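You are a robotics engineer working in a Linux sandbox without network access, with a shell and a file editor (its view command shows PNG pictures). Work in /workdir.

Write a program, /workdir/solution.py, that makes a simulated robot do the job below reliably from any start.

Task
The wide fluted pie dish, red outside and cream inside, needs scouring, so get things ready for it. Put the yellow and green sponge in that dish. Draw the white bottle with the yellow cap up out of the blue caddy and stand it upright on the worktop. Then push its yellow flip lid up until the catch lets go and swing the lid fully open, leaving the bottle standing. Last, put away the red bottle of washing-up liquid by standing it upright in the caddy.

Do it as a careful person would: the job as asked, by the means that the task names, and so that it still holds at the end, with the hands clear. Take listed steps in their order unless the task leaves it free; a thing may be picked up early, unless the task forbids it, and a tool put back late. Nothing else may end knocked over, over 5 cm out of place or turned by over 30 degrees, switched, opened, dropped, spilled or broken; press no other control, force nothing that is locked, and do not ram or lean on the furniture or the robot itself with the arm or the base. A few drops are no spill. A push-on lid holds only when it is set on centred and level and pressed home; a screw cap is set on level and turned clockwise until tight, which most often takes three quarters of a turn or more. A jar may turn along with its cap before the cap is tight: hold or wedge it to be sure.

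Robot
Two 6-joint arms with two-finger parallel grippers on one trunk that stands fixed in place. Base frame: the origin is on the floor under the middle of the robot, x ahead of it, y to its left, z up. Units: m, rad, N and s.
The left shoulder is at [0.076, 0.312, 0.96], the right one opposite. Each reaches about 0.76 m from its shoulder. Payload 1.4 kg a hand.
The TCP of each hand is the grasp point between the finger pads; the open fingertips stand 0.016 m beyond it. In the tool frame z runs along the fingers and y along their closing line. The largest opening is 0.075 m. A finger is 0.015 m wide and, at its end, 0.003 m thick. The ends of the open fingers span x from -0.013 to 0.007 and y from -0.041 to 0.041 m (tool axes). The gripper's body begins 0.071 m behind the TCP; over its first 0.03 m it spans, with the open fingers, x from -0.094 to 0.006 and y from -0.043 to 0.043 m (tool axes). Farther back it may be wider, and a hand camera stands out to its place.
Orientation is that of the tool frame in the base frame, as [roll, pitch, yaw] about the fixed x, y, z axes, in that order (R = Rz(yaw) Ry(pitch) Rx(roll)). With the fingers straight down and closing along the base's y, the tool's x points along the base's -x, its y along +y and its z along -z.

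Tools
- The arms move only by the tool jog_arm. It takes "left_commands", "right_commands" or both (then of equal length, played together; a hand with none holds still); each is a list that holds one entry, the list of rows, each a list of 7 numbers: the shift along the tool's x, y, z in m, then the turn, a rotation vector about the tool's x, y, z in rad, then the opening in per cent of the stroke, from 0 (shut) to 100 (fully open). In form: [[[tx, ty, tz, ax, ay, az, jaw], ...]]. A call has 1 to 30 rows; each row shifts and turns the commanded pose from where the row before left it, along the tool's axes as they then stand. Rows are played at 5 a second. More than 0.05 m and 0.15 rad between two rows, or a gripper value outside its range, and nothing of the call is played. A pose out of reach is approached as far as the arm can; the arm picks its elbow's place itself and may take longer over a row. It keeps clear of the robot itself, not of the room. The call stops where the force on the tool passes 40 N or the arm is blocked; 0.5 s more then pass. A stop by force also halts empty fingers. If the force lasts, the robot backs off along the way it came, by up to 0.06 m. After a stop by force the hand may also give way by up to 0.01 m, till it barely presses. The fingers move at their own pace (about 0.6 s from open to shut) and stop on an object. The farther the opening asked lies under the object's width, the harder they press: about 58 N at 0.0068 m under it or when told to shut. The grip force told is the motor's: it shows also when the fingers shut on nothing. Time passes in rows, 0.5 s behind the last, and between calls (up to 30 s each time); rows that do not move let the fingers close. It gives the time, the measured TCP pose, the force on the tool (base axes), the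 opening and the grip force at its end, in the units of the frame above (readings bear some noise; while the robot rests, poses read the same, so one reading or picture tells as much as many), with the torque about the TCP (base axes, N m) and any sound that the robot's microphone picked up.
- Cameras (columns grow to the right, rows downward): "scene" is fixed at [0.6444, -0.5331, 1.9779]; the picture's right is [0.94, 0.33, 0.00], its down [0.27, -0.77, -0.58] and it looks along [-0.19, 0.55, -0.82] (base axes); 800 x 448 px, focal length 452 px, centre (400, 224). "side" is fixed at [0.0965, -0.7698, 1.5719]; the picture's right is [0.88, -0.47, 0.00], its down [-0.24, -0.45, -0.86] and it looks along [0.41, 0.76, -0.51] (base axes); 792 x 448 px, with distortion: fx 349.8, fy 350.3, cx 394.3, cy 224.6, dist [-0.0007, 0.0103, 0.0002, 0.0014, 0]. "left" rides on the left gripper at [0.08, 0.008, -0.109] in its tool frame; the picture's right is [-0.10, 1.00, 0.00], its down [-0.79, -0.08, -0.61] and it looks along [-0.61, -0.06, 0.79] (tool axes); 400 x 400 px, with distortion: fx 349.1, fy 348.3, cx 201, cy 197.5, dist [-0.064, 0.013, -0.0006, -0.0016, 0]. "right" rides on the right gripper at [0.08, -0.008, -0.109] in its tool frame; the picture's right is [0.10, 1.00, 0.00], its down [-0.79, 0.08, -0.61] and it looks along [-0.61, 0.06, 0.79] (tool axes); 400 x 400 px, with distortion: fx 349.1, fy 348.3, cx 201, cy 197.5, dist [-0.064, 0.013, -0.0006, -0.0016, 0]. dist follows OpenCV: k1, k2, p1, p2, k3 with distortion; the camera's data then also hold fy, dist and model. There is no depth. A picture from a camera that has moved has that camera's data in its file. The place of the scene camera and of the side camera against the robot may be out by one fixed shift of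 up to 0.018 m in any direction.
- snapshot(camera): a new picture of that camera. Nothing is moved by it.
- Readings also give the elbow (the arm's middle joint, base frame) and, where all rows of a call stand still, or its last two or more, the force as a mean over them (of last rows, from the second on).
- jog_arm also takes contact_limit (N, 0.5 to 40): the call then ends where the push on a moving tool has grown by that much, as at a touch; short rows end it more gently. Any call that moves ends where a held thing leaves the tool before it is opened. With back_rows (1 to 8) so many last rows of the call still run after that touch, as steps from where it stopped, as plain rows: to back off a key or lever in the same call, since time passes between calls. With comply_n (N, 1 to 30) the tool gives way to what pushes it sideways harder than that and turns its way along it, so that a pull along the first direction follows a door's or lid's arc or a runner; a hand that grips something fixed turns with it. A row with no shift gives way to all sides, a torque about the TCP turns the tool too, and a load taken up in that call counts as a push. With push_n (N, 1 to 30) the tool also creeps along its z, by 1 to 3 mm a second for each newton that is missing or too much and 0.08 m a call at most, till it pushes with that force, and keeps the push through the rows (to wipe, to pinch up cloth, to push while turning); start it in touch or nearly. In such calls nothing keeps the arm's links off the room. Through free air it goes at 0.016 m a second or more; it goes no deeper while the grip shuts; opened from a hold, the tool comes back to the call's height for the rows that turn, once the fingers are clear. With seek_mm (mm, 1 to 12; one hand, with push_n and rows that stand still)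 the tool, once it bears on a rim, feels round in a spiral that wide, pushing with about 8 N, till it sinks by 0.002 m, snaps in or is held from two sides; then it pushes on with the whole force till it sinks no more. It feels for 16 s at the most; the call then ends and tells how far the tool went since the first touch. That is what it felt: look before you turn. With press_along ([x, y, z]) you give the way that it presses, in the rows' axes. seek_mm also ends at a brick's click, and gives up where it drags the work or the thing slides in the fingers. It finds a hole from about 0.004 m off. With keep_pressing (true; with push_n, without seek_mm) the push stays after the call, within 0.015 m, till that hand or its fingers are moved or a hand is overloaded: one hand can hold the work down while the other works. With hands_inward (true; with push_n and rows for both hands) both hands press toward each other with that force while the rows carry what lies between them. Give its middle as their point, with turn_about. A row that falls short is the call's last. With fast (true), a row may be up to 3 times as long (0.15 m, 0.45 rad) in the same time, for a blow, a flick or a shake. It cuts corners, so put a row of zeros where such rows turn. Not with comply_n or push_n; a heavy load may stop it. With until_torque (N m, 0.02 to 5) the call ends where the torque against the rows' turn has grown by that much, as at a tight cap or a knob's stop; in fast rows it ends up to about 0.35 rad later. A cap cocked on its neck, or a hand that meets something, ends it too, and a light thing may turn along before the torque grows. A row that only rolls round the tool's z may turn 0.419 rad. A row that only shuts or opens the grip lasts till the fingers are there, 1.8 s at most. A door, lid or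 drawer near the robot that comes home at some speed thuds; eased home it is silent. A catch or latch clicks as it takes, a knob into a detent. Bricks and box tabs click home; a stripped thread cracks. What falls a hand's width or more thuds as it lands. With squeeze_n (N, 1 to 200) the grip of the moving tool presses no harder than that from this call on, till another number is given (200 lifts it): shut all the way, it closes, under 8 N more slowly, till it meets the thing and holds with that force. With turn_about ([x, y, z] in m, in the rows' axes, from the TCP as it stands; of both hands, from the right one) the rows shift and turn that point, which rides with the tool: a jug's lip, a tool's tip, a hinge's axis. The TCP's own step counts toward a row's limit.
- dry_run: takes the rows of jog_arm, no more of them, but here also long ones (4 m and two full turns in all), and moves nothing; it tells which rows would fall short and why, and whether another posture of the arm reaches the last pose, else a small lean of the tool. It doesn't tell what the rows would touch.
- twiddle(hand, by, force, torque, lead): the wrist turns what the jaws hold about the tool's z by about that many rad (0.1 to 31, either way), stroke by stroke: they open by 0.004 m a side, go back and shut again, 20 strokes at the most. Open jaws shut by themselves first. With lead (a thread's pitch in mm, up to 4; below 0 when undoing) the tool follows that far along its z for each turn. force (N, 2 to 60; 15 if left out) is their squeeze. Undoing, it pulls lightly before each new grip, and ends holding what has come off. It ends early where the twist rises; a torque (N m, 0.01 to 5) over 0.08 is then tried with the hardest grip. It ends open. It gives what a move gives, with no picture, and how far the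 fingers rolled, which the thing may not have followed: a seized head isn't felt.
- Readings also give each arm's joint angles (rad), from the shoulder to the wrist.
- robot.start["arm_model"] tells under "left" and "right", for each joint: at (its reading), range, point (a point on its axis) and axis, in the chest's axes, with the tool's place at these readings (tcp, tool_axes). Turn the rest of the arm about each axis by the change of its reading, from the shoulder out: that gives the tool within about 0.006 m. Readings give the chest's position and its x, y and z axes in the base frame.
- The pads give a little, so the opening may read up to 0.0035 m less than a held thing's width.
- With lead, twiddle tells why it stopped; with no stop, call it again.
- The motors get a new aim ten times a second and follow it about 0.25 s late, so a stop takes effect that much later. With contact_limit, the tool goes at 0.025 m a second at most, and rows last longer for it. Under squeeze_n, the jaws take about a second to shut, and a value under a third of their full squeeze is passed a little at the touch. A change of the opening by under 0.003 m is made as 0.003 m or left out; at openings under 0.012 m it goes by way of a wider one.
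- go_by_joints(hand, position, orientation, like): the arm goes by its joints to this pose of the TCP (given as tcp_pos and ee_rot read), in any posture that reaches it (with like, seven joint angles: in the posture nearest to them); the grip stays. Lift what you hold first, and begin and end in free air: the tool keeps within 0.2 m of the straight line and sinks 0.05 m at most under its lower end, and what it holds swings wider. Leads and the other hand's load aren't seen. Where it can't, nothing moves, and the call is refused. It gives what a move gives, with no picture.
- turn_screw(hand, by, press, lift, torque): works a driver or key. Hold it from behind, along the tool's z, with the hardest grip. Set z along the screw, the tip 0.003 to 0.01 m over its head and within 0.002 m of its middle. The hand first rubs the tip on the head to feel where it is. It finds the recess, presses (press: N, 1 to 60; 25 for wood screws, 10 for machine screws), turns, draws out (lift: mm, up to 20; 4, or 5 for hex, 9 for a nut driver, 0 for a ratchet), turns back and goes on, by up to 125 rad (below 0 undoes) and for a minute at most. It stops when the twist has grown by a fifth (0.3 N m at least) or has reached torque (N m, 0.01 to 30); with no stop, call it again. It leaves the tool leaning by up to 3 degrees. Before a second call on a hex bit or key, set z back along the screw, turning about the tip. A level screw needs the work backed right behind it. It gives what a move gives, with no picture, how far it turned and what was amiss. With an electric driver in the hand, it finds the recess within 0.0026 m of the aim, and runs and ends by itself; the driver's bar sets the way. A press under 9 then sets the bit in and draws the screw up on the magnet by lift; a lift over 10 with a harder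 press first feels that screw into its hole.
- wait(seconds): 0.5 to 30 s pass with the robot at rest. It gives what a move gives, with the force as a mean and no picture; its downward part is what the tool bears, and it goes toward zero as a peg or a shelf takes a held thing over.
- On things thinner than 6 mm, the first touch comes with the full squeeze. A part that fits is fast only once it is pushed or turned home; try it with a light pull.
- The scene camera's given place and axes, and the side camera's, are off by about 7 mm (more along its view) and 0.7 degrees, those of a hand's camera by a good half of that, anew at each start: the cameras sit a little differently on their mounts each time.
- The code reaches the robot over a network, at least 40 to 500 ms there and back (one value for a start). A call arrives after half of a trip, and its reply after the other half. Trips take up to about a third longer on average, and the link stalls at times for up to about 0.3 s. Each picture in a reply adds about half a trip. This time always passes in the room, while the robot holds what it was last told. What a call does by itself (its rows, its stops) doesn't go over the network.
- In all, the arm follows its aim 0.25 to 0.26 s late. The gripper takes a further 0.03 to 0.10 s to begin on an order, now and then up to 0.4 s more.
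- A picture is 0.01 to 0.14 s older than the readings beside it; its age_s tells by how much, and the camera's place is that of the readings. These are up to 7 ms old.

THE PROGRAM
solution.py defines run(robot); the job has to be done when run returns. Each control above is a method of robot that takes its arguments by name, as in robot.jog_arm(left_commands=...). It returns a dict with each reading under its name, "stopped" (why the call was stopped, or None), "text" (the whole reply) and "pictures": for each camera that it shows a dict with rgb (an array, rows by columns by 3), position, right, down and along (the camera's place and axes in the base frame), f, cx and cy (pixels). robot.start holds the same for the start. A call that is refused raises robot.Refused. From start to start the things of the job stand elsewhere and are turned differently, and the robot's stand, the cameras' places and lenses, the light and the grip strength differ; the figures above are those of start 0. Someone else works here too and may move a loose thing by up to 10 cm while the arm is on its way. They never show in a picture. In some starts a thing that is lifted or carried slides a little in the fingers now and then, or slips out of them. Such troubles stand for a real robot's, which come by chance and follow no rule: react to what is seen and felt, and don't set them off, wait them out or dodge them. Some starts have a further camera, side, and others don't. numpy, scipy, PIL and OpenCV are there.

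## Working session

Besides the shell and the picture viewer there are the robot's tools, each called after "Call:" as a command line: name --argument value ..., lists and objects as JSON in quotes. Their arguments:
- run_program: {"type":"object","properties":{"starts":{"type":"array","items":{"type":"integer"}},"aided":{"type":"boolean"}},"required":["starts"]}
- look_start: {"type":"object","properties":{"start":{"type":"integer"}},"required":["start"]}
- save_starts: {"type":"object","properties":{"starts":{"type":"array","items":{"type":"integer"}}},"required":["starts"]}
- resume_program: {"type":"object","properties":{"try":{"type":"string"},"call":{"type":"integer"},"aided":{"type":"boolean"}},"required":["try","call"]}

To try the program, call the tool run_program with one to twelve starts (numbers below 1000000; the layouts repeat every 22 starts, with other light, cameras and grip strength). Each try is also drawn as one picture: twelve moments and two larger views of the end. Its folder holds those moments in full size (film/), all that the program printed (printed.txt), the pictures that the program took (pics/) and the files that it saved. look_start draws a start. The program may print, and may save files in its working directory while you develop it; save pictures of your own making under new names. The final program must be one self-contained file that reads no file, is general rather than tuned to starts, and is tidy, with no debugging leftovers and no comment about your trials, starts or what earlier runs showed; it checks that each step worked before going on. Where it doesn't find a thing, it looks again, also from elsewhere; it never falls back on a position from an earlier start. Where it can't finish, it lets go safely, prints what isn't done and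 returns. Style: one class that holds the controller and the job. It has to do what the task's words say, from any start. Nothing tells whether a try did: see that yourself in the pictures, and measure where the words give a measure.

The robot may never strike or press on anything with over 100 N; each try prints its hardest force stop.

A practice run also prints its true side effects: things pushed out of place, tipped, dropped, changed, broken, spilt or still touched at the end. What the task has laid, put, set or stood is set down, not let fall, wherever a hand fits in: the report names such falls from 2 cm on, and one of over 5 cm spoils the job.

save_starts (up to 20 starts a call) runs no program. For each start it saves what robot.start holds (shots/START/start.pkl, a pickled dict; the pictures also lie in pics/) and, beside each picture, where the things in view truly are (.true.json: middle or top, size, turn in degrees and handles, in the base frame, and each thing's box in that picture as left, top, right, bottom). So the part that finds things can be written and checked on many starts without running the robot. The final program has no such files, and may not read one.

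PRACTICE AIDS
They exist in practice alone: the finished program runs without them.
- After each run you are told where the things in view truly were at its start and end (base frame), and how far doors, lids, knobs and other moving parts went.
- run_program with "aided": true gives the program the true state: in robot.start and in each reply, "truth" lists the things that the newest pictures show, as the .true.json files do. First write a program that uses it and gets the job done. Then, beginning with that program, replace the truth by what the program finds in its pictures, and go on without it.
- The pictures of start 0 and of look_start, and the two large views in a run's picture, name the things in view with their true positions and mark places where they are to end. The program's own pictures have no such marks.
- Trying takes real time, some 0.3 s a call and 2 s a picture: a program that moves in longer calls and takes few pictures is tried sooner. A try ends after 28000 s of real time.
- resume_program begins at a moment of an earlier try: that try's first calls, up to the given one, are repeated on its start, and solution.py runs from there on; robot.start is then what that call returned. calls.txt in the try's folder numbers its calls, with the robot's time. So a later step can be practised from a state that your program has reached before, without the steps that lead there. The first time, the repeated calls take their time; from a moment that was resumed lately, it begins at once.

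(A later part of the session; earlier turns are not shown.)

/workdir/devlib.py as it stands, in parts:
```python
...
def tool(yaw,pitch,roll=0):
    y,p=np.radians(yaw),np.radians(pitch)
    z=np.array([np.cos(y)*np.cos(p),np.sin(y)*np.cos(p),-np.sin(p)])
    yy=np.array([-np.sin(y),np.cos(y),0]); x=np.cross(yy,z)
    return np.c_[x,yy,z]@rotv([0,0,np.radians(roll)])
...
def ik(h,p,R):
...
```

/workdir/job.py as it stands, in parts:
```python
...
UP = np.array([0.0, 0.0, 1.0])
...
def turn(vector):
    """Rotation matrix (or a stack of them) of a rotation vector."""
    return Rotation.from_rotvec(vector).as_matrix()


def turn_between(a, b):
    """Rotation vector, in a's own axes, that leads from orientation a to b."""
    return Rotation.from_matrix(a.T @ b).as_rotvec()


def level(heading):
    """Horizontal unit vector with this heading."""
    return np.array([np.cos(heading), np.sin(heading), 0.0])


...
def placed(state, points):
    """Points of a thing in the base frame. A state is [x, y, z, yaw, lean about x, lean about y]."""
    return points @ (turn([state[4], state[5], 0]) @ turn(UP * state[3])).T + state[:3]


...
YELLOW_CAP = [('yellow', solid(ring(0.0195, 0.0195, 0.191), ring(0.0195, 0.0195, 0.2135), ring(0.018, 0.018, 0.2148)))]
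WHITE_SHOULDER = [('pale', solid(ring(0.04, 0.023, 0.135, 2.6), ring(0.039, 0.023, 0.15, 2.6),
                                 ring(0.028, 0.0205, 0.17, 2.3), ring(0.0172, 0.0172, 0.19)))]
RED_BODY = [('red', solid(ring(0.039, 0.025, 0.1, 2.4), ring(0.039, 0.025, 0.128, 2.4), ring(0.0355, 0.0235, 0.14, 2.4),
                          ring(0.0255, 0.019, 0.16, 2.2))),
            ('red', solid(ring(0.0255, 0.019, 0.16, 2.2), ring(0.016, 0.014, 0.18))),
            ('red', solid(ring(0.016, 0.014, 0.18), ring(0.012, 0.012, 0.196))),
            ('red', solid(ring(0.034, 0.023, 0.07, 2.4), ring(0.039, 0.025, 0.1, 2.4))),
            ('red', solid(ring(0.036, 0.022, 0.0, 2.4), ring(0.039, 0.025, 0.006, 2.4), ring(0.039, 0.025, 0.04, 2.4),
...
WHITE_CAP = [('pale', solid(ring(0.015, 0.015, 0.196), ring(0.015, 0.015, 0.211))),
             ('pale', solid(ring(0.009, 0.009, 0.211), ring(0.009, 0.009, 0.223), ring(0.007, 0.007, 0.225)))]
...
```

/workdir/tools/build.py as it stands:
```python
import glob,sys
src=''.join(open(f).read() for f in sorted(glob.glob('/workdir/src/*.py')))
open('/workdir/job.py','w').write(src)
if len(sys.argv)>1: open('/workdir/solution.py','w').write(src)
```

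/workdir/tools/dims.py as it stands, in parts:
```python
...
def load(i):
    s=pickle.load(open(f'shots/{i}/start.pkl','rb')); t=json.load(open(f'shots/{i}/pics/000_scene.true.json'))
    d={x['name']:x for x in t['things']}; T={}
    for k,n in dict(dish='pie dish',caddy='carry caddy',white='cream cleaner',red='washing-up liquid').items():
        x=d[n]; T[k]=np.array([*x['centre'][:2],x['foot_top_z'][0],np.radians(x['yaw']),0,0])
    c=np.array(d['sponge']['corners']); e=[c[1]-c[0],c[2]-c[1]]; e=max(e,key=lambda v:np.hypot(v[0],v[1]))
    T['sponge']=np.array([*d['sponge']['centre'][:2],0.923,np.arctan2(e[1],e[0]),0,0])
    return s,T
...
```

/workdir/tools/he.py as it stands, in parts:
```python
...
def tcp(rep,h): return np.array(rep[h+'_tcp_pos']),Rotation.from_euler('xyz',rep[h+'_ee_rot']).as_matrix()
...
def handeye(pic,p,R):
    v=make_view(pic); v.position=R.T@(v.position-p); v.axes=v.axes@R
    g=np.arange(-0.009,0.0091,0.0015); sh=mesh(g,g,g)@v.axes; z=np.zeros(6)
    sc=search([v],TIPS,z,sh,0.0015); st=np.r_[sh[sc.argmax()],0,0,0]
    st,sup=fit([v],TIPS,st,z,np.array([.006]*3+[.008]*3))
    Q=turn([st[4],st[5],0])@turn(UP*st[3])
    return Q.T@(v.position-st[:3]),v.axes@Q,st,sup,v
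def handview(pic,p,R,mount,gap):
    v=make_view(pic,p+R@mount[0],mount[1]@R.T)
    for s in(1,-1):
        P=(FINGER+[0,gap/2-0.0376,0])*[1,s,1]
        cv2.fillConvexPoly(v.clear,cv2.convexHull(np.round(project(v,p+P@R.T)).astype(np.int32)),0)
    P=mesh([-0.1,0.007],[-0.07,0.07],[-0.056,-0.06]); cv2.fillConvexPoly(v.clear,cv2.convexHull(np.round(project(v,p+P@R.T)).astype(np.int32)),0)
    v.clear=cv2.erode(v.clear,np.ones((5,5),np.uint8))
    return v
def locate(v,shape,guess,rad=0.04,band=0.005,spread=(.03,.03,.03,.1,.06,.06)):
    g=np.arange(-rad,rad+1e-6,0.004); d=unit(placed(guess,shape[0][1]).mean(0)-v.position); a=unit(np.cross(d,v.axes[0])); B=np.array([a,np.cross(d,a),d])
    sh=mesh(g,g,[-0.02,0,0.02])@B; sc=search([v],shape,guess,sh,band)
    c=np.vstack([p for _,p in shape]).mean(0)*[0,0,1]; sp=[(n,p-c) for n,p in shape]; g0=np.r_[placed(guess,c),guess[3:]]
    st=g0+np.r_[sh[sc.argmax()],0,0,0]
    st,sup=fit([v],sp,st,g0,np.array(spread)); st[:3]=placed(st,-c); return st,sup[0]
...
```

```bash
cd /workdir; cat > src/d_arm.py <<'E'
# ---------------------------------------------------------------- the arms

BASE = {'left': np.array([0.06, 0.3, 0.96]), 'right': np.array([0.06, -0.3, 0.96])}
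OTHER = {'left': 'right', 'right': 'left'}
SHOULDER, UPPER, FORE, WRIST = 0.02, 0.264, np.hypot(0.245, 0.06), 0.074
CRANK = np.arctan2(0.06, 0.245)
WRIST_TO_TCP = np.array([0.044, 0.0, 0.166])
LOWEST = np.array([-2.0, -1.536, CRANK + 0.1, -1.536, -1.536, -2.06])
HIGHEST = np.array([2.0, 2.06, 3.05, 1.536, 1.536, 2.06])
STIFFNESS = np.array([80.0, 80.0, 80.0, 10.0, 10.0, 10.0])        # N m / rad
FRICTION = np.array([0.004, 0.012, 0.012, 0.006, 0.005, 0.005])   # rad that a moving joint trails its aim
STROKE = 0.075


def frame(position, axes):
    """Pose (or stack of poses) as a 4 x 4 matrix."""
    position = np.asarray(position, float)
    pose = np.zeros(np.broadcast_shapes(position.shape[:-1], axes.shape[:-2]) + (4, 4))
    pose[..., :3, :3], pose[..., :3, 3], pose[..., 3, 3] = axes, position, 1
    return pose


def pointing(heading, pitch, roll=0.0):
    """Tool axes with the fingers along a heading and pitched down; at zero roll they close level, camera below."""
    heading, pitch, roll = np.broadcast_arrays(heading, pitch, roll)
    angles = np.stack([heading, pitch + np.pi / 2, roll], -1)
    return Rotation.from_euler('ZYZ', angles.reshape(-1, 3)).as_matrix().reshape(heading.shape + (3, 3))


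def reaching(point, axes, spot):
    """The pose with these axes that puts a spot of the tool on a point."""
    return frame(point - axes @ np.asarray(spot, float), axes)


def shifted(pose, shift):
    return frame(pose[..., :3, 3] + shift, pose[..., :3, :3])


def carried(pose, points):
    """Points given in a pose's frame, in the base frame."""
    return points @ np.swapaxes(pose[..., :3, :3], -1, -2) + pose[..., None, :3, 3]


def straight(start, end, count):
    """Evenly spaced poses on the way from one pose to another, without the first."""
    part = np.arange(1, count + 1)[:, None] / count
    return frame(start[:3, 3] + part * (end[:3, 3] - start[:3, 3]),
                 start[:3, :3] @ turn(part * turn_between(start[:3, :3], end[:3, :3])))


def forward(hand, joints):
    """The tool's pose, and a point on each joint's axis with its direction."""
    swing, lift, elbow, bend, side, roll = np.moveaxis(joints[..., None], -2, 0)
    out = level(swing[..., 0])
    across = np.cross(UP, out)
    shoulder = BASE[hand] + SHOULDER * out
    middle = shoulder + UPPER * (np.sin(lift) * out + np.cos(lift) * UP)
    slope = lift + elbow - CRANK
    cuff = middle + FORE * (np.sin(slope) * out + np.cos(slope) * UP)
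    ahead = np.sin(lift + elbow + bend) * out + np.cos(lift + elbow + bend) * UP
    wrist = cuff + WRIST * ahead
    under = np.cross(across, ahead)
    z = np.cos(side) * ahead + np.sin(side) * across
    x = np.cos(roll) * under + np.sin(roll) * np.cross(z, under)
    axes = np.stack([x, np.cross(z, x), z], -1)
    return (frame(wrist + axes @ WRIST_TO_TCP, axes),
            np.stack([BASE[hand] + 0 * out, shoulder, middle, cuff, wrist, wrist], -2),
            np.stack([UP + 0 * out, across, across, across, -under, z], -2))


def inverse(hand, pose):
    """Joint angles for a pose; out of reach, the elbow comes out straight and so beyond its range."""
    x, z = pose[..., :3, 0], pose[..., :3, 2]
    wrist = pose[..., :3, 3] - pose[..., :3, :3] @ WRIST_TO_TCP - BASE[hand]
    swing = np.arctan2(wrist[..., 1], wrist[..., 0])
    out = level(swing)
    across = np.cross(UP, out)
    side = np.arcsin(np.clip((z * across).sum(-1), -1, 1))
    pitch = np.arctan2(-z[..., 2], (z * out).sum(-1))
    under = -np.sin(pitch)[..., None] * out - np.cos(pitch)[..., None] * UP
    roll = np.arctan2((x * np.cross(z, under)).sum(-1), (x * under).sum(-1))
    far = (wrist * out).sum(-1) - SHOULDER - WRIST * np.cos(pitch)
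    high = wrist[..., 2] + WRIST * np.sin(pitch)
    span = np.hypot(far, high)
    lift = np.arctan2(far, high) - np.arccos(np.clip((span ** 2 + UPPER ** 2 - FORE ** 2) / (2 * span * UPPER), -1, 1))
    elbow = CRANK + np.arccos(np.clip((span ** 2 - UPPER ** 2 - FORE ** 2) / (2 * UPPER * FORE), -1, 1))
    return np.stack([swing, lift, elbow, pitch + np.pi / 2 - lift - elbow, side, roll], -1)


def slack(joints):
    """How far the joints are from the nearest end of their ranges."""
    return np.minimum(joints - LOWEST, HIGHEST - joints).min(-1)


def yielding(hand, joints, force, spot):
    """How far each soft joint gives under a force that acts at a spot of the tool."""
    pose, points, axes = forward(hand, joints)
    lever = carried(pose, np.array([spot], float)) - points
    return (axes * np.cross(lever, np.asarray(force, float)[..., None, :])).sum(-1) / STIFFNESS


E
python3 - <<'E'
import re
s=open('/workdir/src/a_geom.py').read()
s=s.replace("return np.array([np.cos(heading), np.sin(heading), 0.0])","return np.stack([np.cos(heading), np.sin(heading), np.zeros_like(heading)], -1)")
open('/workdir/src/a_geom.py','w').write(s)
E
cat > src/z_job.py <<'E'
# ---------------------------------------------------------------- the controller and the job

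class Job:
    def __init__(self, robot):
        self.robot = robot
        self.reading = dict(robot.start)
        self.arms = {}
        for hand in BASE:
            pose = self.pose(hand)
            self.arms[hand] = SimpleNamespace(aim=pose, goal=inverse(hand, pose), lag=np.zeros(6), trim=np.zeros(6),
                                              jaw=100.0, force=np.zeros(3), spot=np.zeros(3))

    # ---- readings

    def pose(self, hand):
        return frame(self.reading[hand + '_tcp_pos'], Rotation.from_euler('xyz', self.reading[hand + '_ee_rot']).as_matrix())

    def joints(self, hand):
        return inverse(hand, self.pose(hand))

    def gap(self, hand):
        return self.reading[hand + '_finger_gap']

    def felt(self, hand, spot=None):
        """Downward force on the tool, from how far the pitching joints stand off their aims."""
        arm, joints = self.arms[hand], self.joints(hand)
        off = (joints - inverse(hand, arm.aim) + arm.lag + arm.trim) / FRICTION
        per_newton = yielding(hand, joints, -UP, arm.spot if spot is None else spot) / FRICTION
        return off[1:4] @ per_newton[1:4] / (per_newton[1:4] @ per_newton[1:4])

    # ---- moving

    def play(self, hand, goals, force=None, rest=1, **options):
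        """Lead the joints through the goals, one a row, aiming off for friction and for the force on the tool."""
        arm = self.arms[hand]
        force = arm.force if force is None else np.asarray(force, float)
        goals = np.atleast_2d(goals)
        forces = np.linspace(arm.force, force, len(goals) + 1)[1:]
        rows, before = [], arm.goal
        for goal, give in zip(goals, yielding(hand, goals, forces, arm.spot)):
            arm.lag = np.clip(arm.lag + 8 * (goal - before), -FRICTION, FRICTION)
            aim = forward(hand, np.clip(goal - give + arm.lag + arm.trim, LOWEST - 0.09 * np.eye(6)[2] + 0.005, HIGHEST - 0.005))[0]
            step = np.linalg.inv(arm.aim) @ aim
            count = int(max(np.linalg.norm(step[:3, 3]) / 0.049, np.linalg.norm(turn_between(np.eye(3), step[:3, :3])) / 0.148)) + 1
            for pose in straight(arm.aim, aim, count):
                shift = arm.aim[:3, :3].T @ (pose[:3, 3] - arm.aim[:3, 3])
                rows.append([*shift.tolist(), *turn_between(arm.aim[:3, :3], pose[:3, :3]).tolist(), arm.jaw])
                arm.aim = pose
            before = goal
        arm.goal, arm.force = before, force
        rows += [[0.0] * 6 + [arm.jaw]] * rest
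        for first in range(0, len(rows), 30):
            self.reading.update(self.robot.jog_arm(**{hand + '_commands': [rows[first:first + 30]]}, **options))

    def line(self, hand, pose, step=0.025, **options):
        """Move the tool straight to a pose."""
        start = forward(hand, self.arms[hand].goal)[0]
        way = np.linalg.norm(pose[:3, 3] - start[:3, 3]) + 0.2 * np.linalg.norm(turn_between(start[:3, :3], pose[:3, :3]))
        self.play(hand, inverse(hand, straight(start, pose, int(way / step) + 1)), **options)

    def swing(self, hand, joints, step=0.12, **options):
        start = self.arms[hand].goal
        count = int(abs(joints - start).max() / step) + 1
        self.play(hand, np.linspace(start, joints, count + 1)[1:], **options)

    def settle(self, hand, within=0.0015):
        """In free air, trim the aims until the tool reads where it should be."""
        arm = self.arms[hand]
        for _ in range(3):
            if np.linalg.norm(self.pose(hand)[:3, 3] - forward(hand, arm.goal)[0][:3, 3]) < within:
                break
            miss = arm.goal - self.joints(hand)
            back = miss * arm.lag < 0
            arm.trim += 0.8 * miss * np.where(back, 2, 1)
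            self.play(hand, arm.goal)

    def jaws(self, hand, opening, **options):
        arm = self.arms[hand]
        arm.jaw = float(np.clip(100 * opening / STROKE, 0, 100))
        self.play(hand, arm.goal, rest=3, **options)
E
python3 tools/build.py; cat > exp.py <<'E'
import sys,os,pickle,time
sys.path[:0]=['/workdir','/workdir/tools']
import job
from job import *
from he import handeye,handview,locate,tcp
np.set_printoptions(precision=4,suppress=True,linewidth=220)
rad=np.radians
WH=YELLOW_CAP+WHITE_SHOULDER; RD=RED_BODY[:3]+WHITE_CAP
class Spy:
    def __init__(s,r): s.r=r; s.start=r.start; s.Refused=r.Refused; s.log=[]; s.truth={}; s.note(r.start)
    def note(s,rep):
        s.log.append(rep); t=rep.get('truth')
        if t:
            for x in (t['things'] if isinstance(t,dict) else t): s.truth[x['name']]=x
        if rep.get('stopped'): print('  !!stopped',rep['stopped'])
        for k in rep:
            if any(w in k for w in('reach','sound','hear','short','clear')): print('  !!',k,rep[k])
        return rep
    def __getattr__(s,n): return lambda **k:s.note(getattr(s.r,n)(**k))
class Exp(Job):
    def __init__(s,robot): super().__init__(Spy(robot)); s.tag=''; s.quiet=False
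    def calib(s,n):
        st=pickle.load(open(f'/workdir/shots/{n}/start.pkl','rb'))
        s.M={h:handeye(st['pictures'][h],*tcp(st,h))[:2] for h in('left','right')}
    def play(s,h,*a,**k):
        super().play(h,*a,**k)
        if s.quiet: return
        A=s.arms[h]; P=s.pose(h); G=forward(h,A.goal)[0]
        print(f"[{len(s.robot.log)-1}] {s.tag} {h[0]} p={P[:3,3]} e={np.round((P-G)[:3,3]*1e3,1)} dq={np.round((s.joints(h)-A.goal)*1e3)} lag={np.round(A.lag*1e3)} felt={s.felt(h):.1f} gap={s.gap(h)}")
    def true(s,n):
        x=s.robot.truth[n]; return np.array([*x['centre'][:2],x['foot_top_z'][0],np.radians(x['yaw']),0,0])
    def tell(s,cam='side',names=('cream cleaner','cream cleaner flip lid')):
        s.robot.snapshot(camera=cam)
        print('    T',*[{k:v for k,v in s.robot.truth[n].items() if k in('centre','yaw','tilt','now','foot_top_z')} for n in names])
    def snap(s,c): return s.robot.snapshot(camera=c)['pictures'][c]
    def see(s,h,shape,guess):
        P=s.pose(h); v=handview(s.snap(h),P[:3,3],P[:3,:3],s.M[h],s.gap(h))
        st,sup=locate(v,shape,guess); print('   see',h,placed(st,UP*0.2),np.round(np.degrees(st[3:]),1),round(sup,2)); return st
    def save(s): pickle.dump(s.robot.log,open('log.pkl','wb'))
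def T(p,h,pi,r=0): return frame(p,pointing(rad(h),rad(pi),rad(r)))
E
python3 - <<'E'
import sys; sys.path.insert(0,'/workdir')
from exp import *
import devlib
for a in[(-50,12,0),(20,40,60),(0,80,-30)]:
    P=T([0.45,0.2,1.0],*a); print(abs(P[:3,:3]-devlib.tool(*a)).max(), inverse('left',P), devlib.ik('left',P[:3,3],P[:3,:3]), abs(forward('left',inverse('left',P))[0]-P).max())
print(yielding('left',inverse('left',T([0.505,-0.065,1.22],-35,11)),[0,0,-6],[0,0,0]))
E
```

```text
2.220446049250313e-16 [ 0.0595 -0.0722  2.3831 -0.3975 -0.9033  0.2731] (array([ 0.0595, -0.0722,  2.3831, -0.3975, -0.9033,  0.2731]), np.float64(0.6326752133269233)) 4.440892098500626e-16
2.220446049250313e-16 [-0.5314  0.1157  1.8535  0.5233  0.6318  0.3859] (array([-0.5314,  0.1157,  1.8535,  0.5233,  0.6318,  0.3859]), np.float64(0.904156460214613)) 3.3306690738754696e-16
2.220446049250313e-16 [-0.1932  0.5005  1.1052  1.3645  0.0333 -0.7139] (array([-0.1932,  0.5005,  1.1052,  1.3645,  0.0333, -0.7139]), np.float64(0.17152265573431347)) 2.220446049250313e-16
[ 0.      0.0416  0.0342  0.1358 -0.0018 -0.    ]
```

```bash
cd /workdir; cat > solution.py <<'E'
import sys; sys.path.insert(0,'/workdir')
from exp import *
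def run(robot):
    d=Exp(robot); d.calib(5); L='left'; R='right'
    try:
        d.line(R,T([0.26,-0.38,1.0],0,80)); d.swing(R,inverse(R,T([0.30,-0.33,1.2],0,30)))
        d.line(L,T([0.27,0.30,1.0],0,80)); d.swing(L,inverse(L,T([0.33,0.30,1.18],-20,30)))
        w=d.true('cream cleaner'); A=pointing(rad(-50),rad(10)); f=level(rad(-50))
        def G(w): return reaching(placed(w,UP*0.203),A,[-0.005,0,0.002])
        d.line(L,shifted(G(w),-0.08*f)); w=d.see(L,WH,w)
        d.line(L,shifted(G(w),-0.03*f)); w=d.see(L,WH,w)
        d.line(L,G(w),step=0.015); d.settle(L); w=d.see(L,WH,w); d.tell()
        d.jaws(L,0); d.tell()
        P=G(w); a=d.arms[L]; a.spot=A.T@[0,0,-0.11]
        d.tag='lift'
        d.line(L,shifted(P,[0,0,0.02]),step=0.005,force=[0,0,-5.5],rest=2); d.tell()
        d.line(L,shifted(P,[0,0,0.05]),step=0.015,rest=2); d.tell()
        d.line(L,shifted(P,[0,0,0.15]),step=0.02,rest=2); d.tell(); d.snap(L)
        d.tag='carry'
        Q=T([0.51,-0.10,P[2,3]+0.15],-25,10)
        d.line(L,Q,step=0.02,rest=2); d.tell()
        d.line(L,shifted(Q,[0,0,-0.13]),step=0.02,rest=2); d.tell(); d.settle(L); d.tell(); d.snap(L)
        d.tag='down'
        for k in range(1,7):
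            d.line(L,shifted(Q,[0,0,-0.13-0.005*k])); 
        d.tell()
        d.play(L,[a.goal]*4,force=[0,0,0]); d.tell()
        d.jaws(L,0.05); d.tell()
        d.jaws(L,0.075); d.tell()
        w=d.see(L,WH,d.true('cream cleaner'))
        d.line(L,shifted(Q,[0,0,-0.15]-0.09*level(rad(-25)))); d.tell()
    finally:
        d.save()
E
```

```text
(no output)
```

Call:
run_program --starts '[5]' --aided true

```text
start 5: the program ran to its end; ended at 60 s after 45 calls; force stops 0; side effects: none; picture: runs/007_start5/film.png
truly, at the start (base frame, m): sponge middle [0.414, -0.078, 0.939]; pie dish middle [0.684, -0.297, 0.945], turned 107.0 degrees; cream cleaner middle [0.541, 0.134, 1.03], turned -90.0 degrees; main worktop top [0.74, -0.16, 0.923], turned -90.0 degrees; cream cleaner flip lid middle [0.541, 0.134, 1.137], turned to -0.0 degrees (shut 0.0, open 150.0); washing-up liquid middle [0.429, -0.289, 1.035], turned 172.0 degrees; carry caddy middle [0.6, 0.224, 1.028], turned -90.0 degrees; grey-blue bowl middle [0.55, -0.566, 0.965], turned -90.0 degrees; cutlery drawer middle [0.575, 0.399, 0.718], slid to 0.0 (shut 0.0, open 0.42)
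truly, at the end (base frame, m): sponge middle [0.413, -0.078, 0.939]; pie dish middle [0.684, -0.297, 0.945], turned 107.0 degrees; cream cleaner middle [0.524, -0.095, 1.026], turned -69.0 degrees; main worktop top [0.74, -0.16, 0.923], turned -90.0 degrees; cream cleaner flip lid middle [0.524, -0.095, 1.133], turned to -0.0 degrees (shut 0.0, open 150.0); washing-up liquid middle [0.429, -0.289, 1.035], turned 172.0 degrees; carry caddy middle [0.6, 0.224, 1.028], turned -90.0 degrees; grey-blue bowl middle [0.55, -0.566, 0.965], turned -90.0 degrees
truly, parts that move: cream cleaner flip lid turns from 0 (shut) to 150 (open) degrees: -0 at the start, -0 to 0.3 on the way, -0 at the end; cutlery drawer slides from 0 (shut) to 420 (open) mm: 0 at the start, 0 to 0 on the way, 0 at the end; front lid clip turns from 0 (shut) to 90 (open) degrees: 0 at the start, 0 to 0 on the way, 0 at the end
7], 'yaw': -69.0, 'tilt': 2, 'foot_top_z': [0.922, 1.131]} {'centre': [0.522, -0.103, 1.134], 'now': 0.0}
  !!stopped stopped in row 2 (left hand): the arm was blocked; the commanded pose is now the measured one
[30] down l p=[ 0.5114 -0.1025  1.1424] e=[  1.4  -2.5 -11.7] dq=[ -0.  30. -38.  55.  -3.  -2.] lag=[ -4. -12.  12.  -6.   5.  -5.] felt=8.3 gap=0.04
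[31] down l p=[ 0.511  -0.102   1.1422] e=[ 1.  -2.  -6.9] dq=[ -0.  27. -47.  61.  -3.  -1.] lag=[ -4. -12.  12.  -6.   5.  -5.] felt=8.4 gap=0.04
[32] down l p=[ 0.5104 -0.1013  1.1418] e=[ 0.4 -1.3 -2.3] dq=[ -0.  20. -47.  58.  -3.  -1.] lag=[ -4. -12.  12.  -6.   5.  -5.] felt=8.2 gap=0.04
[33] down l p=[ 0.5093 -0.0999  1.1418] e=[-0.7  0.1  2.7] dq=[ -0.   7. -35.  44.  -1.  -1.] lag=[ -4. -12.  12.  -6.   5.  -5.] felt=7.5 gap=0.04
[34] down l p=[ 0.5098 -0.0995  1.1414] e=[-0.2  0.5  7.3] dq=[ -1.   2. -34.  33.   4.  -1.] lag=[ -4. -12.  12.  -6.   5.  -5.] felt=6.9 gap=0.04
[35] down l p=[ 0.5096 -0.0985  1.141 ] e=[-0.4  1.5 11.9] dq=[ -0.  -6. -29.  24.   6.  -1.] lag=[ -4. -12.  12.  -6.   5.  -5.] felt=6.4 gap=0.0399
    T {'centre': [0.523, -0.097, 1.026], 'yaw': -69.0, 'tilt': 1, 'foot_top_z': [0.923, 1.13]} {'centre': [0.52, -0.098, 1.134], 'now': -0.0}
[37] down l p=[ 0.5053 -0.0967  1.138 ] e=[-4.7  3.3  8.9] dq=[ -3. -34.  39. -36.   4.  -2.] lag=[ -4. -12.  12.  -6.   5.  -5.] felt=-1.5 gap=0.0399
    T {'centre': [0.521, -0.095, 1.026], 'yaw': -69.0, 'tilt': 2, 'foot_top_z': [0.922, 1.13]} {'centre': [0.518, -0.095, 1.134], 'now': -0.0}
[39] down l p=[ 0.5015 -0.0912  1.1122] e=[ -8.5   8.8 -16.9] dq=[ -3. -31.  67.  15.   8.   9.] lag=[ -4. -12.  12.  -6.   5.  -5.] felt=0.8 gap=0.0503
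    T {'centre': [0.525, -0.095, 1.026], 'yaw': -69.0, 'tilt': 0, 'foot_top_z': [0.923, 1.129]} {'centre': [0.525, -0.095, 1.133], 'now': -0.0}
[41] down l p=[ 0.4955 -0.0846  1.0743] e=[-14.5  15.4 -54.8] dq=[ -3. -10.  84. 105.   7.   9.] lag=[ -4. -12.  12.  -6.   5.  -5.] felt=5.9 gap=0.075
    T {'centre': [0.524, -0.095, 1.026], 'yaw': -69.0, 'tilt': 0, 'foot_top_z': [0.923, 1.128]} {'centre': [0.524, -0.095, 1.133], 'now': -0.0}
   see left [ 0.5406 -0.1144  1.1389] [-69.4   0.6  -1.5] 0.33
[44] down l p=[ 0.4248 -0.057   1.0996] e=[ -3.6   5.  -39.5] dq=[  10.   78. -129.  296.  -26.  -23.] lag=[ -4. -12.  12.   6.   5.  -5.] felt=17.3 gap=0.075
    T {'centre': [0.524, -0.095, 1.026], 'yaw': -69.0, 'tilt': 0, 'foot_top_z': [0.923, 1.128]} {'centre': [0.524, -0.095, 1.133], 'now': -0.0}
```

```bash
cd /workdir; head -42 runs/007_start5/printed.txt | cut -c1-200; python3 - <<'E'
import pickle
L=pickle.load(open('runs/007_start5/log.pkl','rb'))
print(L[30]['text'])
E
```

```text
[1]  r p=[ 0.2614 -0.3797  1.0029] e=[1.4 0.3 2.9] dq=[  2.  -1. -11.   4.   1.   7.] lag=[ -4. -12. -12.   6.   5.  -5.] felt=-2.3 gap=0.075
[2]  r p=[ 0.2971 -0.3283  1.2045] e=[-2.9  1.7  4.5] dq=[  2.  -7. -11.   7.   2.   2.] lag=[  4. -12. -12.  -6.   5.   5.] felt=0.3 gap=0.075
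[3]  l p=[0.2695 0.3001 1.0029] e=[-0.5  0.1  2.9] dq=[  5. -12.  -2.   2.  -5.  -3.] lag=[  4. -12. -12.   6.  -5.  -5.] felt=-2.2 gap=0.075
[4]  l p=[0.3281 0.3002 1.1818] e=[-1.9  0.2  1.8] dq=[ 2. -7. -1.  2.  2. -2.] lag=[  4. -12. -12.  -6.  -5.   5.] felt=0.1 gap=0.075
[5]  l p=[0.487  0.1983 1.1237] e=[-0.8  0.8 -1.7] dq=[ 2. -1.  4.  3. -2.  3.] lag=[ -4.  12. -12.  -6.  -5.  -5.] felt=0.2 gap=0.075
   see left [0.5294 0.1316 1.1431] [-91.5  -0.5  -5.7] 0.76
[7]  l p=[0.5082 0.1565 1.1419] e=[ 0.2 -0.3  0.4] dq=[-1. -1.  1. -4.  3. -4.] lag=[ -4.  12. -12.   6.   5.  -5.] felt=-0.2 gap=0.075
   see left [0.5306 0.134  1.1412] [-89.9  -0.3  -5.1] 0.74
[9]  l p=[0.5286 0.1363 1.1405] e=[0.1 0.1 0.9] dq=[ 1.  2. -8. 10. -2.  3.] lag=[ -4.  12. -12.  -6.   5.  -5.] felt=0.5 gap=0.075
   see left [0.5322 0.1329 1.1407] [-87.6  -0.2  -5.8] 0.67
    T {'centre': [0.541, 0.134, 1.03], 'yaw': -90.0, 'tilt': 0, 'foot_top_z': [0.927, 1.132]} {'centre': [0.541, 0.134, 1.137], 'now': -0.0}
[12]  l p=[0.5304 0.1366 1.1426] e=[1.9 0.4 3. ] dq=[-1.  2. -9.  0.  5.  9.] lag=[ -4.  12. -12.  -6.   5.  -5.] felt=-0.0 gap=0.0406
    T {'centre': [0.542, 0.135, 1.03], 'yaw': -92.0, 'tilt': 1, 'foot_top_z': [0.927, 1.133]} {'centre': [0.542, 0.135, 1.138], 'now': -0.0}
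[14] lift l p=[0.5312 0.1358 1.1529] e=[ 1.2  0.7 -6.2] dq=[-1.  8. -3. 18.  9.  2.] lag=[ -4.  12. -12.   6.   5.  -5.] felt=6.6 gap=0.0405
    T {'centre': [0.537, 0.134, 1.038], 'yaw': -92.0, 'tilt': 3, 'foot_top_z': [0.934, 1.142]} {'centre': [0.543, 0.135, 1.145], 'now': -0.0}
[16] lift l p=[0.531  0.1351 1.1816] e=[ 1.  -0.  -7.5] dq=[-3.  6.  4. 14. 12.  1.] lag=[ -4.  12. -12.   6.   5.  -5.] felt=6.4 gap=0.0405
    T {'centre': [0.537, 0.134, 1.066], 'yaw': -92.0, 'tilt': 3, 'foot_top_z': [0.962, 1.171]} {'centre': [0.543, 0.134, 1.174], 'now': -0.0}
[18] lift l p=[0.5329 0.1356 1.2816] e=[ 2.9  0.5 -7.5] dq=[-2. -5. 30. -9. 14.  1.] lag=[ -4.  12. -12.   6.   5.  -5.] felt=5.2 gap=0.0405
    T {'centre': [0.54, 0.133, 1.167], 'yaw': -92.0, 'tilt': 3, 'foot_top_z': [1.063, 1.271]} {'centre': [0.546, 0.134, 1.274], 'now': -0.0}
  !!stopped stopped in row 19 (left hand): the arm was blocked; the commanded pose is now the measured one
[21] carry l p=[ 0.4911 -0.0868  1.1859] e=[ -3.4  -3.6 -77. ] dq=[  0.  11. 124. 112. -31. -10.] lag=[ -4.  12. -12.  -6.   5.  -5.] felt=13.9 gap=0.0402
    T {'centre': [0.485, -0.065, 1.058], 'yaw': -71.0, 'tilt': 14, 'foot_top_z': [0.948, 1.169]} {'centre': [0.5, -0.086, 1.163], 'now': 0.2}
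[23] carry l p=[ 0.4948 -0.0911  1.1344] e=[-15.2   8.9 -24.7] dq=[ -1. -38.  60.  85. -27. -11.] lag=[ -4. -12.  12.  -6.   5.  -5.] felt=10.2 gap=0.04
    T {'centre': [0.504, -0.086, 1.027], 'yaw': -70.0, 'tilt': 3, 'foot_top_z': [0.922, 1.132]} {'centre': [0.506, -0.091, 1.135], 'now': -0.0}
[25] carry l p=[ 0.5059 -0.0992  1.1432] e=[ -4.1   0.8 -15.9] dq=[-2. -8. 41.  6. -9. -3.] lag=[ -4. -12.  12.  -6.   5.  -5.] felt=6.1 gap=0.04
[26] carry l p=[ 0.5123 -0.1011  1.145 ] e=[  2.3  -1.1 -14.1] dq=[  2.  23. -11.  28.  -2.   2.] lag=[ -4. -12.  12.  -6.   5.  -5.] felt=7.0 gap=0.04
[27] carry l p=[ 0.5121 -0.101   1.146 ] e=[  2.1  -1.  -13.1] dq=[  2.  23. -15.  32.  -1.   2.] lag=[ -4. -12.  12.  -6.   5.  -5.] felt=7.2 gap=0.04
    T {'centre': [0.523, -0.098, 1.027], 'yaw': -69.0, 'tilt': 2, 'foot_top_z': [0.922, 1.131]} {'centre': [0.522, -0.103, 1.134], 'now': 0.0}
  !!stopped stopped in row 2 (left hand): the arm was blocked; the commanded pose is now the measured one
[30] down l p=[ 0.5114 -0.1025  1.1424] e=[  1.4  -2.5 -11.7] dq=[ -0.  30. -38.  55.  -3.  -2.] lag=[ -4. -12.  12.  -6.   5.  -5.] felt=8.3 gap=0.04
[31] down l p=[ 0.511  -0.102   1.1422] e=[ 1.  -2.  -6.9] dq=[ -0.  27. -47.  61.  -3.  -1.] lag=[ -4. -12.  12.  -6.   5.  -5.] felt=8.4 gap=0.04
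[32] down l p=[ 0.5104 -0.1013  1.1418] e=[ 0.4 -1.3 -2.3] dq=[ -0.  20. -47.  58.  -3.  -1.] lag=[ -4. -12.  12.  -6.   5.  -5.] felt=8.2 gap=0.04
[33] down l p=[ 0.5093 -0.0999  1.1418] e=[-0.7  0.1  2.7] dq=[ -0.   7. -35.  44.  -1.  -1.] lag=[ -4. -12.  12.  -6.   5.  -5.] felt=7.5 gap=0.04
[34] down l p=[ 0.5098 -0.0995  1.1414] e=[-0.2  0.5  7.3] dq=[ -1.   2. -34.  33.   4.  -1.] lag=[ -4. -12.  12.  -6.   5.  -5.] felt=6.9 gap=0.04
[35] down l p=[ 0.5096 -0.0985  1.141 ] e=[-0.4  1.5 11.9] dq=[ -0.  -6. -29.  24.   6.  -1.] lag=[ -4. -12.  12.  -6.   5.  -5.] felt=6.4 gap=0.0399
    T {'centre': [0.523, -0.097, 1.026], 'yaw': -69.0, 'tilt': 1, 'foot_top_z': [0.923, 1.13]} {'centre': [0.52, -0.098, 1.134], 'now': -0.0}
[37] down l p=[ 0.5053 -0.0967  1.138 ] e=[-4.7  3.3  8.9] dq=[ -3. -34.  39. -36.   4.  -2.] lag=[ -4. -12.  12.  -6.   5.  -5.] felt=-1.5 gap=0.0399
    T {'centre': [0.521, -0.095, 1.026], 'yaw': -69.0, 'tilt': 2, 'foot_top_z': [0.922, 1.13]} {'centre': [0.518, -0.095, 1.134], 'now': -0.0}
[39] down l p=[ 0.5015 -0.0912  1.1122] e=[ -8.5   8.8 -16.9] dq=[ -3. -31.  67.  15.   8.   9.] lag=[ -4. -12.  12.  -6.   5.  -5.] felt=0.8 gap=0.0503
    T {'centre': [0.525, -0.095, 1.026], 'yaw': -69.0, 'tilt': 0, 'foot_top_z': [0.923, 1.129]} {'centre': [0.525, -0.095, 1.133], 'now': -0.0}
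[41] down l p=[ 0.4955 -0.0846  1.0743] e=[-14.5  15.4 -54.8] dq=[ -3. -10.  84. 105.   7.   9.] lag=[ -4. -12.  12.  -6.   5.  -5.] felt=5.9 gap=0.075
    T {'centre': [0.524, -0.095, 1.026], 'yaw': -69.0, 'tilt': 0, 'foot_top_z': [0.923, 1.128]} {'centre': [0.524, -0.095, 1.133], 'now': -0.0}
time: 44.1
left_tcp_pos: [0.5114, -0.1025, 1.1424]
left_ee_rot: [3.07, 1.352, 2.632]
left_ft_force: [-0.7, 1.3, -1.5]
left_moment: [-0.08, 0.14, -0.06]
left_finger_gap: 0.04
left_grasp_force: 51.3
left_joint angles: [0.826, 0.473, 0.0, 1.164, 0.168, 1.95, 0.072]
left_elbow: [0.1549, 0.1971, 1.1951]
right_tcp_pos: [0.2972, -0.3286, 1.206]
right_ee_rot: [-3.136, 1.065, -3.134]
right_ft_force: [-0.1, -0.3, 0.3]
right_moment: [-0.01, -0.02, 0.0]
right_finger_gap: 0.075
right_grasp_force: 0.0
right_joint angles: [-0.248, -0.576, 0.0, 1.59, 1.077, 1.353, -0.126]
right_elbow: [-0.06, -0.27, 1.1809]
left joints allow a turn about the tool's z of: [2.094, -1.92]
chest position: [0.0001, -0.0001, 0.9598]
chest axes: [[1.0, 0.0, 0.0], [0.0, 1.0, 0.0], [0.0, 0.0, 1.0]]
stops so far: 2
stopped in row 2 (left hand): the arm was blocked; the commanded pose is now the measured one
```

```bash
cd /workdir; cat runs/007_start5/calls.txt | cut -c1-200 | sed -n 12,36p; ls runs/007_start5; python3 - <<'E'
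import pickle
L=pickle.load(open('runs/007_start5/log.pkl','rb'))
for k in (14,16,18,21,23,25,26,27,30,31): print(k,L[k]['time'],L[k]['left_ft_force'],L[k].get('left_mean force'),L[k]['left_moment'],L[k]['left_joint angles'])
E
```

```text
12 21.0 s jog_arm
13 21.3 s snapshot
14 23.4 s jog_arm
15 23.7 s snapshot
16 25.7 s jog_arm
17 26.0 s snapshot
18 28.4 s jog_arm
19 28.7 s snapshot
20 29.2 s snapshot
21 34.4 s jog_arm
22 34.7 s snapshot
23 37.3 s jog_arm
24 37.6 s snapshot
25 39.0 s jog_arm
26 40.2 s jog_arm
27 41.4 s jog_arm
28 41.7 s snapshot
29 42.2 s snapshot
30 44.1 s jog_arm
31 45.3 s jog_arm
32 46.5 s jog_arm
33 47.7 s jog_arm
34 48.9 s jog_arm
35 50.1 s jog_arm
36 50.4 s snapshot
calls.txt
film
film.png
log.pkl
pics
printed.txt
solution.py
14 23.4 [-4.7, 0.7, -9.0] [-6.24, 0.79, -10.48] [0.03, -0.13, -0.01] [0.124, 0.12, 0.0, 1.592, 0.119, 0.843, -0.162]
16 25.7 [-4.8, 0.5, -9.1] [-6.44, 1.0, -11.08] [0.05, -0.2, -0.03] [0.124, 0.14, 0.0, 1.454, 0.241, 0.846, -0.162]
18 28.4 [-6.1, 0.0, -12.8] [-7.06, 0.1, -13.69] [0.0, -0.2, 0.02] [0.124, 0.374, 0.0, 0.702, 0.749, 0.846, -0.162]
21 34.4 [-0.3, -0.4, -5.1] [1.45, -1.46, -2.99] [-0.27, -0.31, 0.01] [0.826, 0.724, 0.0, 0.374, 0.909, 1.923, 0.08]
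23 37.3 [6.9, -7.2, 4.3] [7.14, -8.16, 2.38] [0.12, 0.32, -0.09] [0.826, 0.408, 0.0, 1.237, 0.222, 1.925, 0.082]
25 39.0 [-8.0, 8.8, -8.9] None [-0.15, 0.13, -0.09] [0.827, 0.44, 0.0, 1.216, 0.143, 1.944, 0.073]
26 40.2 [-4.9, 4.4, -9.6] None [-0.2, -0.01, -0.07] [0.824, 0.471, 0.0, 1.162, 0.164, 1.953, 0.068]
27 41.4 [-1.5, 3.3, -8.7] None [-0.18, -0.05, -0.06] [0.824, 0.471, 0.0, 1.159, 0.169, 1.953, 0.068]
30 44.1 [-0.7, 1.3, -1.5] None [-0.08, 0.14, -0.06] [0.826, 0.473, 0.0, 1.164, 0.168, 1.95, 0.072]
31 45.3 [4.2, -3.7, 3.8] None [0.08, 0.25, -0.07] [0.826, 0.466, 0.0, 1.18, 0.154, 1.951, 0.072]
```

View /workdir/runs/007_start5/film.png

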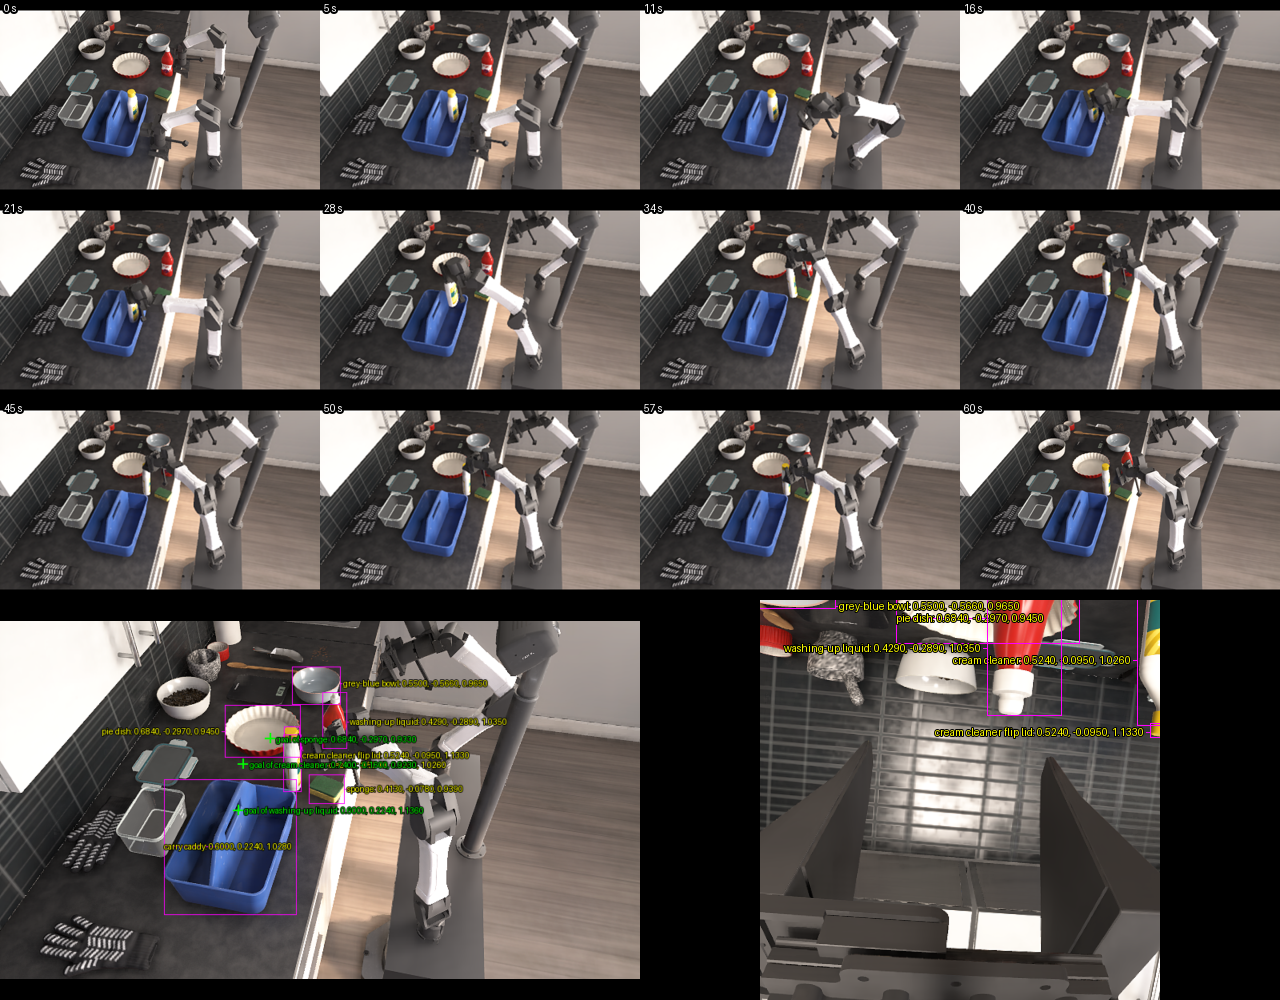

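```bash
cd /workdir; python3 - <<'E'
s=open('exp.py').read()
s=s.replace("""        if s.quiet: return
""","""        s.states[s.off+len(s.robot.log)-1]=copy.deepcopy((s.arms,s.reading|{'pictures':{}}))
        if s.quiet: return
""").replace("s.tag=''; s.quiet=False","s.tag=''; s.quiet=False; s.states={}; s.off=0").replace("import sys,os,pickle,time","import sys,os,pickle,time,copy,glob")
s=s.replace("[{len(s.robot.log)-1}] {s.tag}","[{s.off+len(s.robot.log)-1}] {s.reading['time']} {s.tag}").replace("lag={np.round(A.lag*1e3)}","aim={np.round((P-A.aim)[:3,3]*1e3)} {np.degrees(np.linalg.norm(turn_between(P[:3,:3],A.aim[:3,:3]))):.1f} F={s.reading[h+'_ft_force']}")
s=s.replace("def save(s): pickle.dump(s.robot.log,open('log.pkl','wb'))","""def save(s): pickle.dump(s.robot.log,open('log.pkl','wb')); pickle.dump(s.states,open('states.pkl','wb'))
    def resume(s,run,k):
        s.arms,r=pickle.load(open(glob.glob(f'/workdir/runs/{run:03d}_*')[0]+'/states.pkl','rb'))[k]; s.reading=r|s.reading; s.off=k""")
open('exp.py','w').write(s)
s=open('src/z_job.py').read()
s=s.replace("""**options))

    def line""","""**options))
            if self.reading['stopped']:
                arm.aim, arm.goal = self.pose(hand), self.joints(hand)
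                break

    def line""")
open('src/z_job.py','w').write(s)
E
python3 tools/build.py; cat > solution.py <<'E'
import sys; sys.path.insert(0,'/workdir')
from exp import *
def run(robot):
    d=Exp(robot); d.calib(5); L='left'; R='right'
    try:
        d.quiet=True
        d.line(R,T([0.26,-0.38,1.0],0,80)); d.swing(R,inverse(R,T([0.30,-0.33,1.2],0,30)))
        d.line(L,T([0.27,0.30,1.0],0,80)); d.swing(L,inverse(L,T([0.33,0.30,1.18],-20,30)))
        w=np.array([0.5306,0.134,0.9412,0,0,0]); A=pointing(rad(-50),rad(10)); f=level(rad(-50))
        def G(w): return reaching(placed(w,UP*0.203),A,[-0.005,0,0.002])
        d.line(L,shifted(G(w),-0.08*f))
        d.line(L,G(w),step=0.015); d.settle(L)
        d.jaws(L,0); d.quiet=False
        P=G(w); a=d.arms[L]; a.spot=A.T@[0,0,-0.11]
        d.tag='lift'
        d.line(L,shifted(P,[0,0,0.02]),step=0.005,force=[0,0,-6.2],rest=2)
        d.line(L,shifted(P,[0,0,0.15]),step=0.02,rest=10); d.tell()
        d.tag='carry'
        Q=T([0.50,-0.06,P[2,3]+0.15],-28,10); print(inverse(L,Q))
        d.line(L,Q,step=0.02,rest=10); d.tell()
        Q=T([0.51,-0.09,P[2,3]],-25,10)
        d.line(L,shifted(Q,[0,0,0.03]),step=0.02,rest=10); d.tell(); d.settle(L); d.tell()
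        d.tag='down'
        for k in range(1,10):
            d.line(L,shifted(Q,[0,0,0.03-0.005*k])); 
        d.tell()
        d.play(L,[inverse(L,shifted(Q,[0,0,-0.004]))]*4,force=[0,0,0]); d.tell()
        d.jaws(L,0.05); d.tell()
        d.jaws(L,0.075); d.tell()
        w=d.see(L,WH,d.true('cream cleaner'))
        d.line(L,shifted(Q,-0.09*level(rad(-25)))); d.tell()
    finally:
        d.save()
E
```

```text
(no output)
```

Call:
run_program --starts '[5]' --aided true

```text
start 5: the program ran to its end; ended at 63 s after 38 calls; force stops 0; side effects: none; picture: runs/008_start5/film.png
truly, at the start (base frame, m): sponge middle [0.414, -0.078, 0.939]; pie dish middle [0.684, -0.297, 0.945], turned 107.0 degrees; cream cleaner middle [0.541, 0.134, 1.03], turned -90.0 degrees; main worktop top [0.74, -0.16, 0.923], turned -90.0 degrees; cream cleaner flip lid middle [0.541, 0.134, 1.137], turned to -0.0 degrees (shut 0.0, open 150.0); washing-up liquid middle [0.429, -0.289, 1.035], turned 172.0 degrees; carry caddy middle [0.6, 0.224, 1.028], turned -90.0 degrees; grey-blue bowl middle [0.55, -0.566, 0.965], turned -90.0 degrees; cutlery drawer middle [0.575, 0.399, 0.718], slid to 0.0 (shut 0.0, open 0.42)
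truly, at the end (base frame, m): sponge middle [0.414, -0.078, 0.939]; pie dish middle [0.684, -0.297, 0.945], turned 107.0 degrees; cream cleaner middle [0.53, 0.132, 1.03], turned -95.0 degrees; main worktop top [0.74, -0.16, 0.923], turned -90.0 degrees; cream cleaner flip lid middle [0.53, 0.132, 1.137], turned to -0.0 degrees (shut 0.0, open 150.0); washing-up liquid middle [0.429, -0.289, 1.035], turned 172.0 degrees; carry caddy middle [0.6, 0.224, 1.028], turned -90.0 degrees; grey-blue bowl middle [0.55, -0.566, 0.965], turned -90.0 degrees
truly, parts that move: cream cleaner flip lid turns from 0 (shut) to 150 (open) degrees: -0 at the start, -0 to -0 on the way, -0 at the end; cutlery drawer slides from 0 (shut) to 420 (open) mm: 0 at the start, 0 to 0 on the way, 0 at the end; front lid clip turns from 0 (shut) to 90 (open) degrees: 0 at the start, 0 to 0 on the way, 0 at the end
] 0.9 F=[3.2, -3.6, 2.0] felt=6.3 gap=0.0
[22] 45.1 down l p=[ 0.5097 -0.0897  1.1537] e=[-0.3  0.3 -0.9] dq=[ 1. -1.  3.  2. -4.  3.] aim=[ 2. -3. -8.] 0.9 F=[4.1, -4.3, 3.3] felt=6.3 gap=0.0
[23] 46.4 down l p=[ 0.5095 -0.0902  1.1476] e=[-0.5 -0.2 -2. ] dq=[-0.  0.  3.  2. -3.  3.] aim=[ 1. -3. -9.] 1.0 F=[0.8, -0.7, -0.9] felt=6.3 gap=0.0
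[24] 47.6 down l p=[ 0.5102 -0.0895  1.1438] e=[ 0.2  0.5 -0.8] dq=[ 1.  0.  0.  3. -3.  3.] aim=[ 2. -2. -8.] 0.9 F=[3.6, -4.5, 2.1] felt=6.3 gap=0.0
[25] 48.8 down l p=[ 0.5097 -0.0897  1.137 ] e=[-0.3  0.3 -2.6] dq=[ 0. -1.  6. -0. -2.  3.] aim=[ 1. -2. -9.] 1.0 F=[4.5, -4.7, 2.0] felt=6.2 gap=0.0
[26] 50.0 down l p=[ 0.5094 -0.0906  1.1322] e=[-0.6 -0.6 -2.4] dq=[-2.  2.  3.  1. -0.  2.] aim=[ 1. -3. -9.] 1.0 F=[2.2, -1.0, 1.1] felt=6.3 gap=0.0
[27] 51.3 down l p=[ 0.51   -0.0903  1.1278] e=[ 0.  -0.3 -1.8] dq=[-0.  3. -1.  4. -1.  3.] aim=[ 2. -3. -9.] 1.0 F=[3.6, -3.3, 1.5] felt=6.4 gap=0.0
[28] 52.5 down l p=[ 0.5097 -0.0898  1.1246] e=[-0.3  0.2 -0. ] dq=[ 0. -1. -1.  4. -2.  3.] aim=[ 1. -2. -7.] 0.8 F=[4.3, -5.1, 2.8] felt=6.4 gap=0.0
    T {'centre': [0.53, 0.132, 1.03], 'yaw': -95.0, 'tilt': 0, 'foot_top_z': [0.927, 1.132]} {'centre': [0.53, 0.132, 1.137], 'now': -0.0}
[30] 54.9 down l p=[ 0.5019 -0.0838  1.0762] e=[ -8.1   6.2 -59.4] dq=[ -1.  41.  16. 139.  -6.   4.] aim=[-1. -1.  6.] 0.9 F=[-4.5, 4.4, -2.8] felt=7.7 gap=0.0
    T {'centre': [0.53, 0.132, 1.03], 'yaw': -95.0, 'tilt': 0, 'foot_top_z': [0.927, 1.132]} {'centre': [0.53, 0.132, 1.137], 'now': -0.0}
[32] 57.4 down l p=[ 0.5022 -0.0829  1.0753] e=[ -7.8   7.1 -60.3] dq=[  1.  41.  14. 145.  -8.   3.] aim=[-0. -0.  5.] 0.6 F=[-2.8, 2.6, -1.1] felt=8.1 gap=0.0496
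    T {'centre': [0.53, 0.132, 1.03], 'yaw': -95.0, 'tilt': 0, 'foot_top_z': [0.927, 1.132]} {'centre': [0.53, 0.132, 1.137], 'now': -0.0}
[34] 59.6 down l p=[ 0.5023 -0.0828  1.0752] e=[ -7.7   7.2 -60.4] dq=[  0.  42.  14. 145.  -6.   2.] aim=[-0. -0.  5.] 0.6 F=[-2.7, 1.6, -0.3] felt=8.1 gap=0.0747
    T {'centre': [0.53, 0.132, 1.03], 'yaw': -95.0, 'tilt': 0, 'foot_top_z': [0.927, 1.132]} {'centre': [0.53, 0.132, 1.137], 'now': -0.0}
   see left [0.53  0.132 1.127] [-95.   0.   0.] 0.0
[37] 62.4 down l p=[ 0.42   -0.0412  1.0749] e=[ -8.4  10.8 -64.7] dq=[  5.  36.  44. 134. -17.   7.] aim=[ 1. -0. -5.] 0.8 F=[3.4, -4.1, 0.9] felt=8.1 gap=0.0747
    T {'centre': [0.53, 0.132, 1.03], 'yaw': -95.0, 'tilt': 0, 'foot_top_z': [0.927, 1.132]} {'centre': [0.53, 0.132, 1.137], 'now': -0.0}
```

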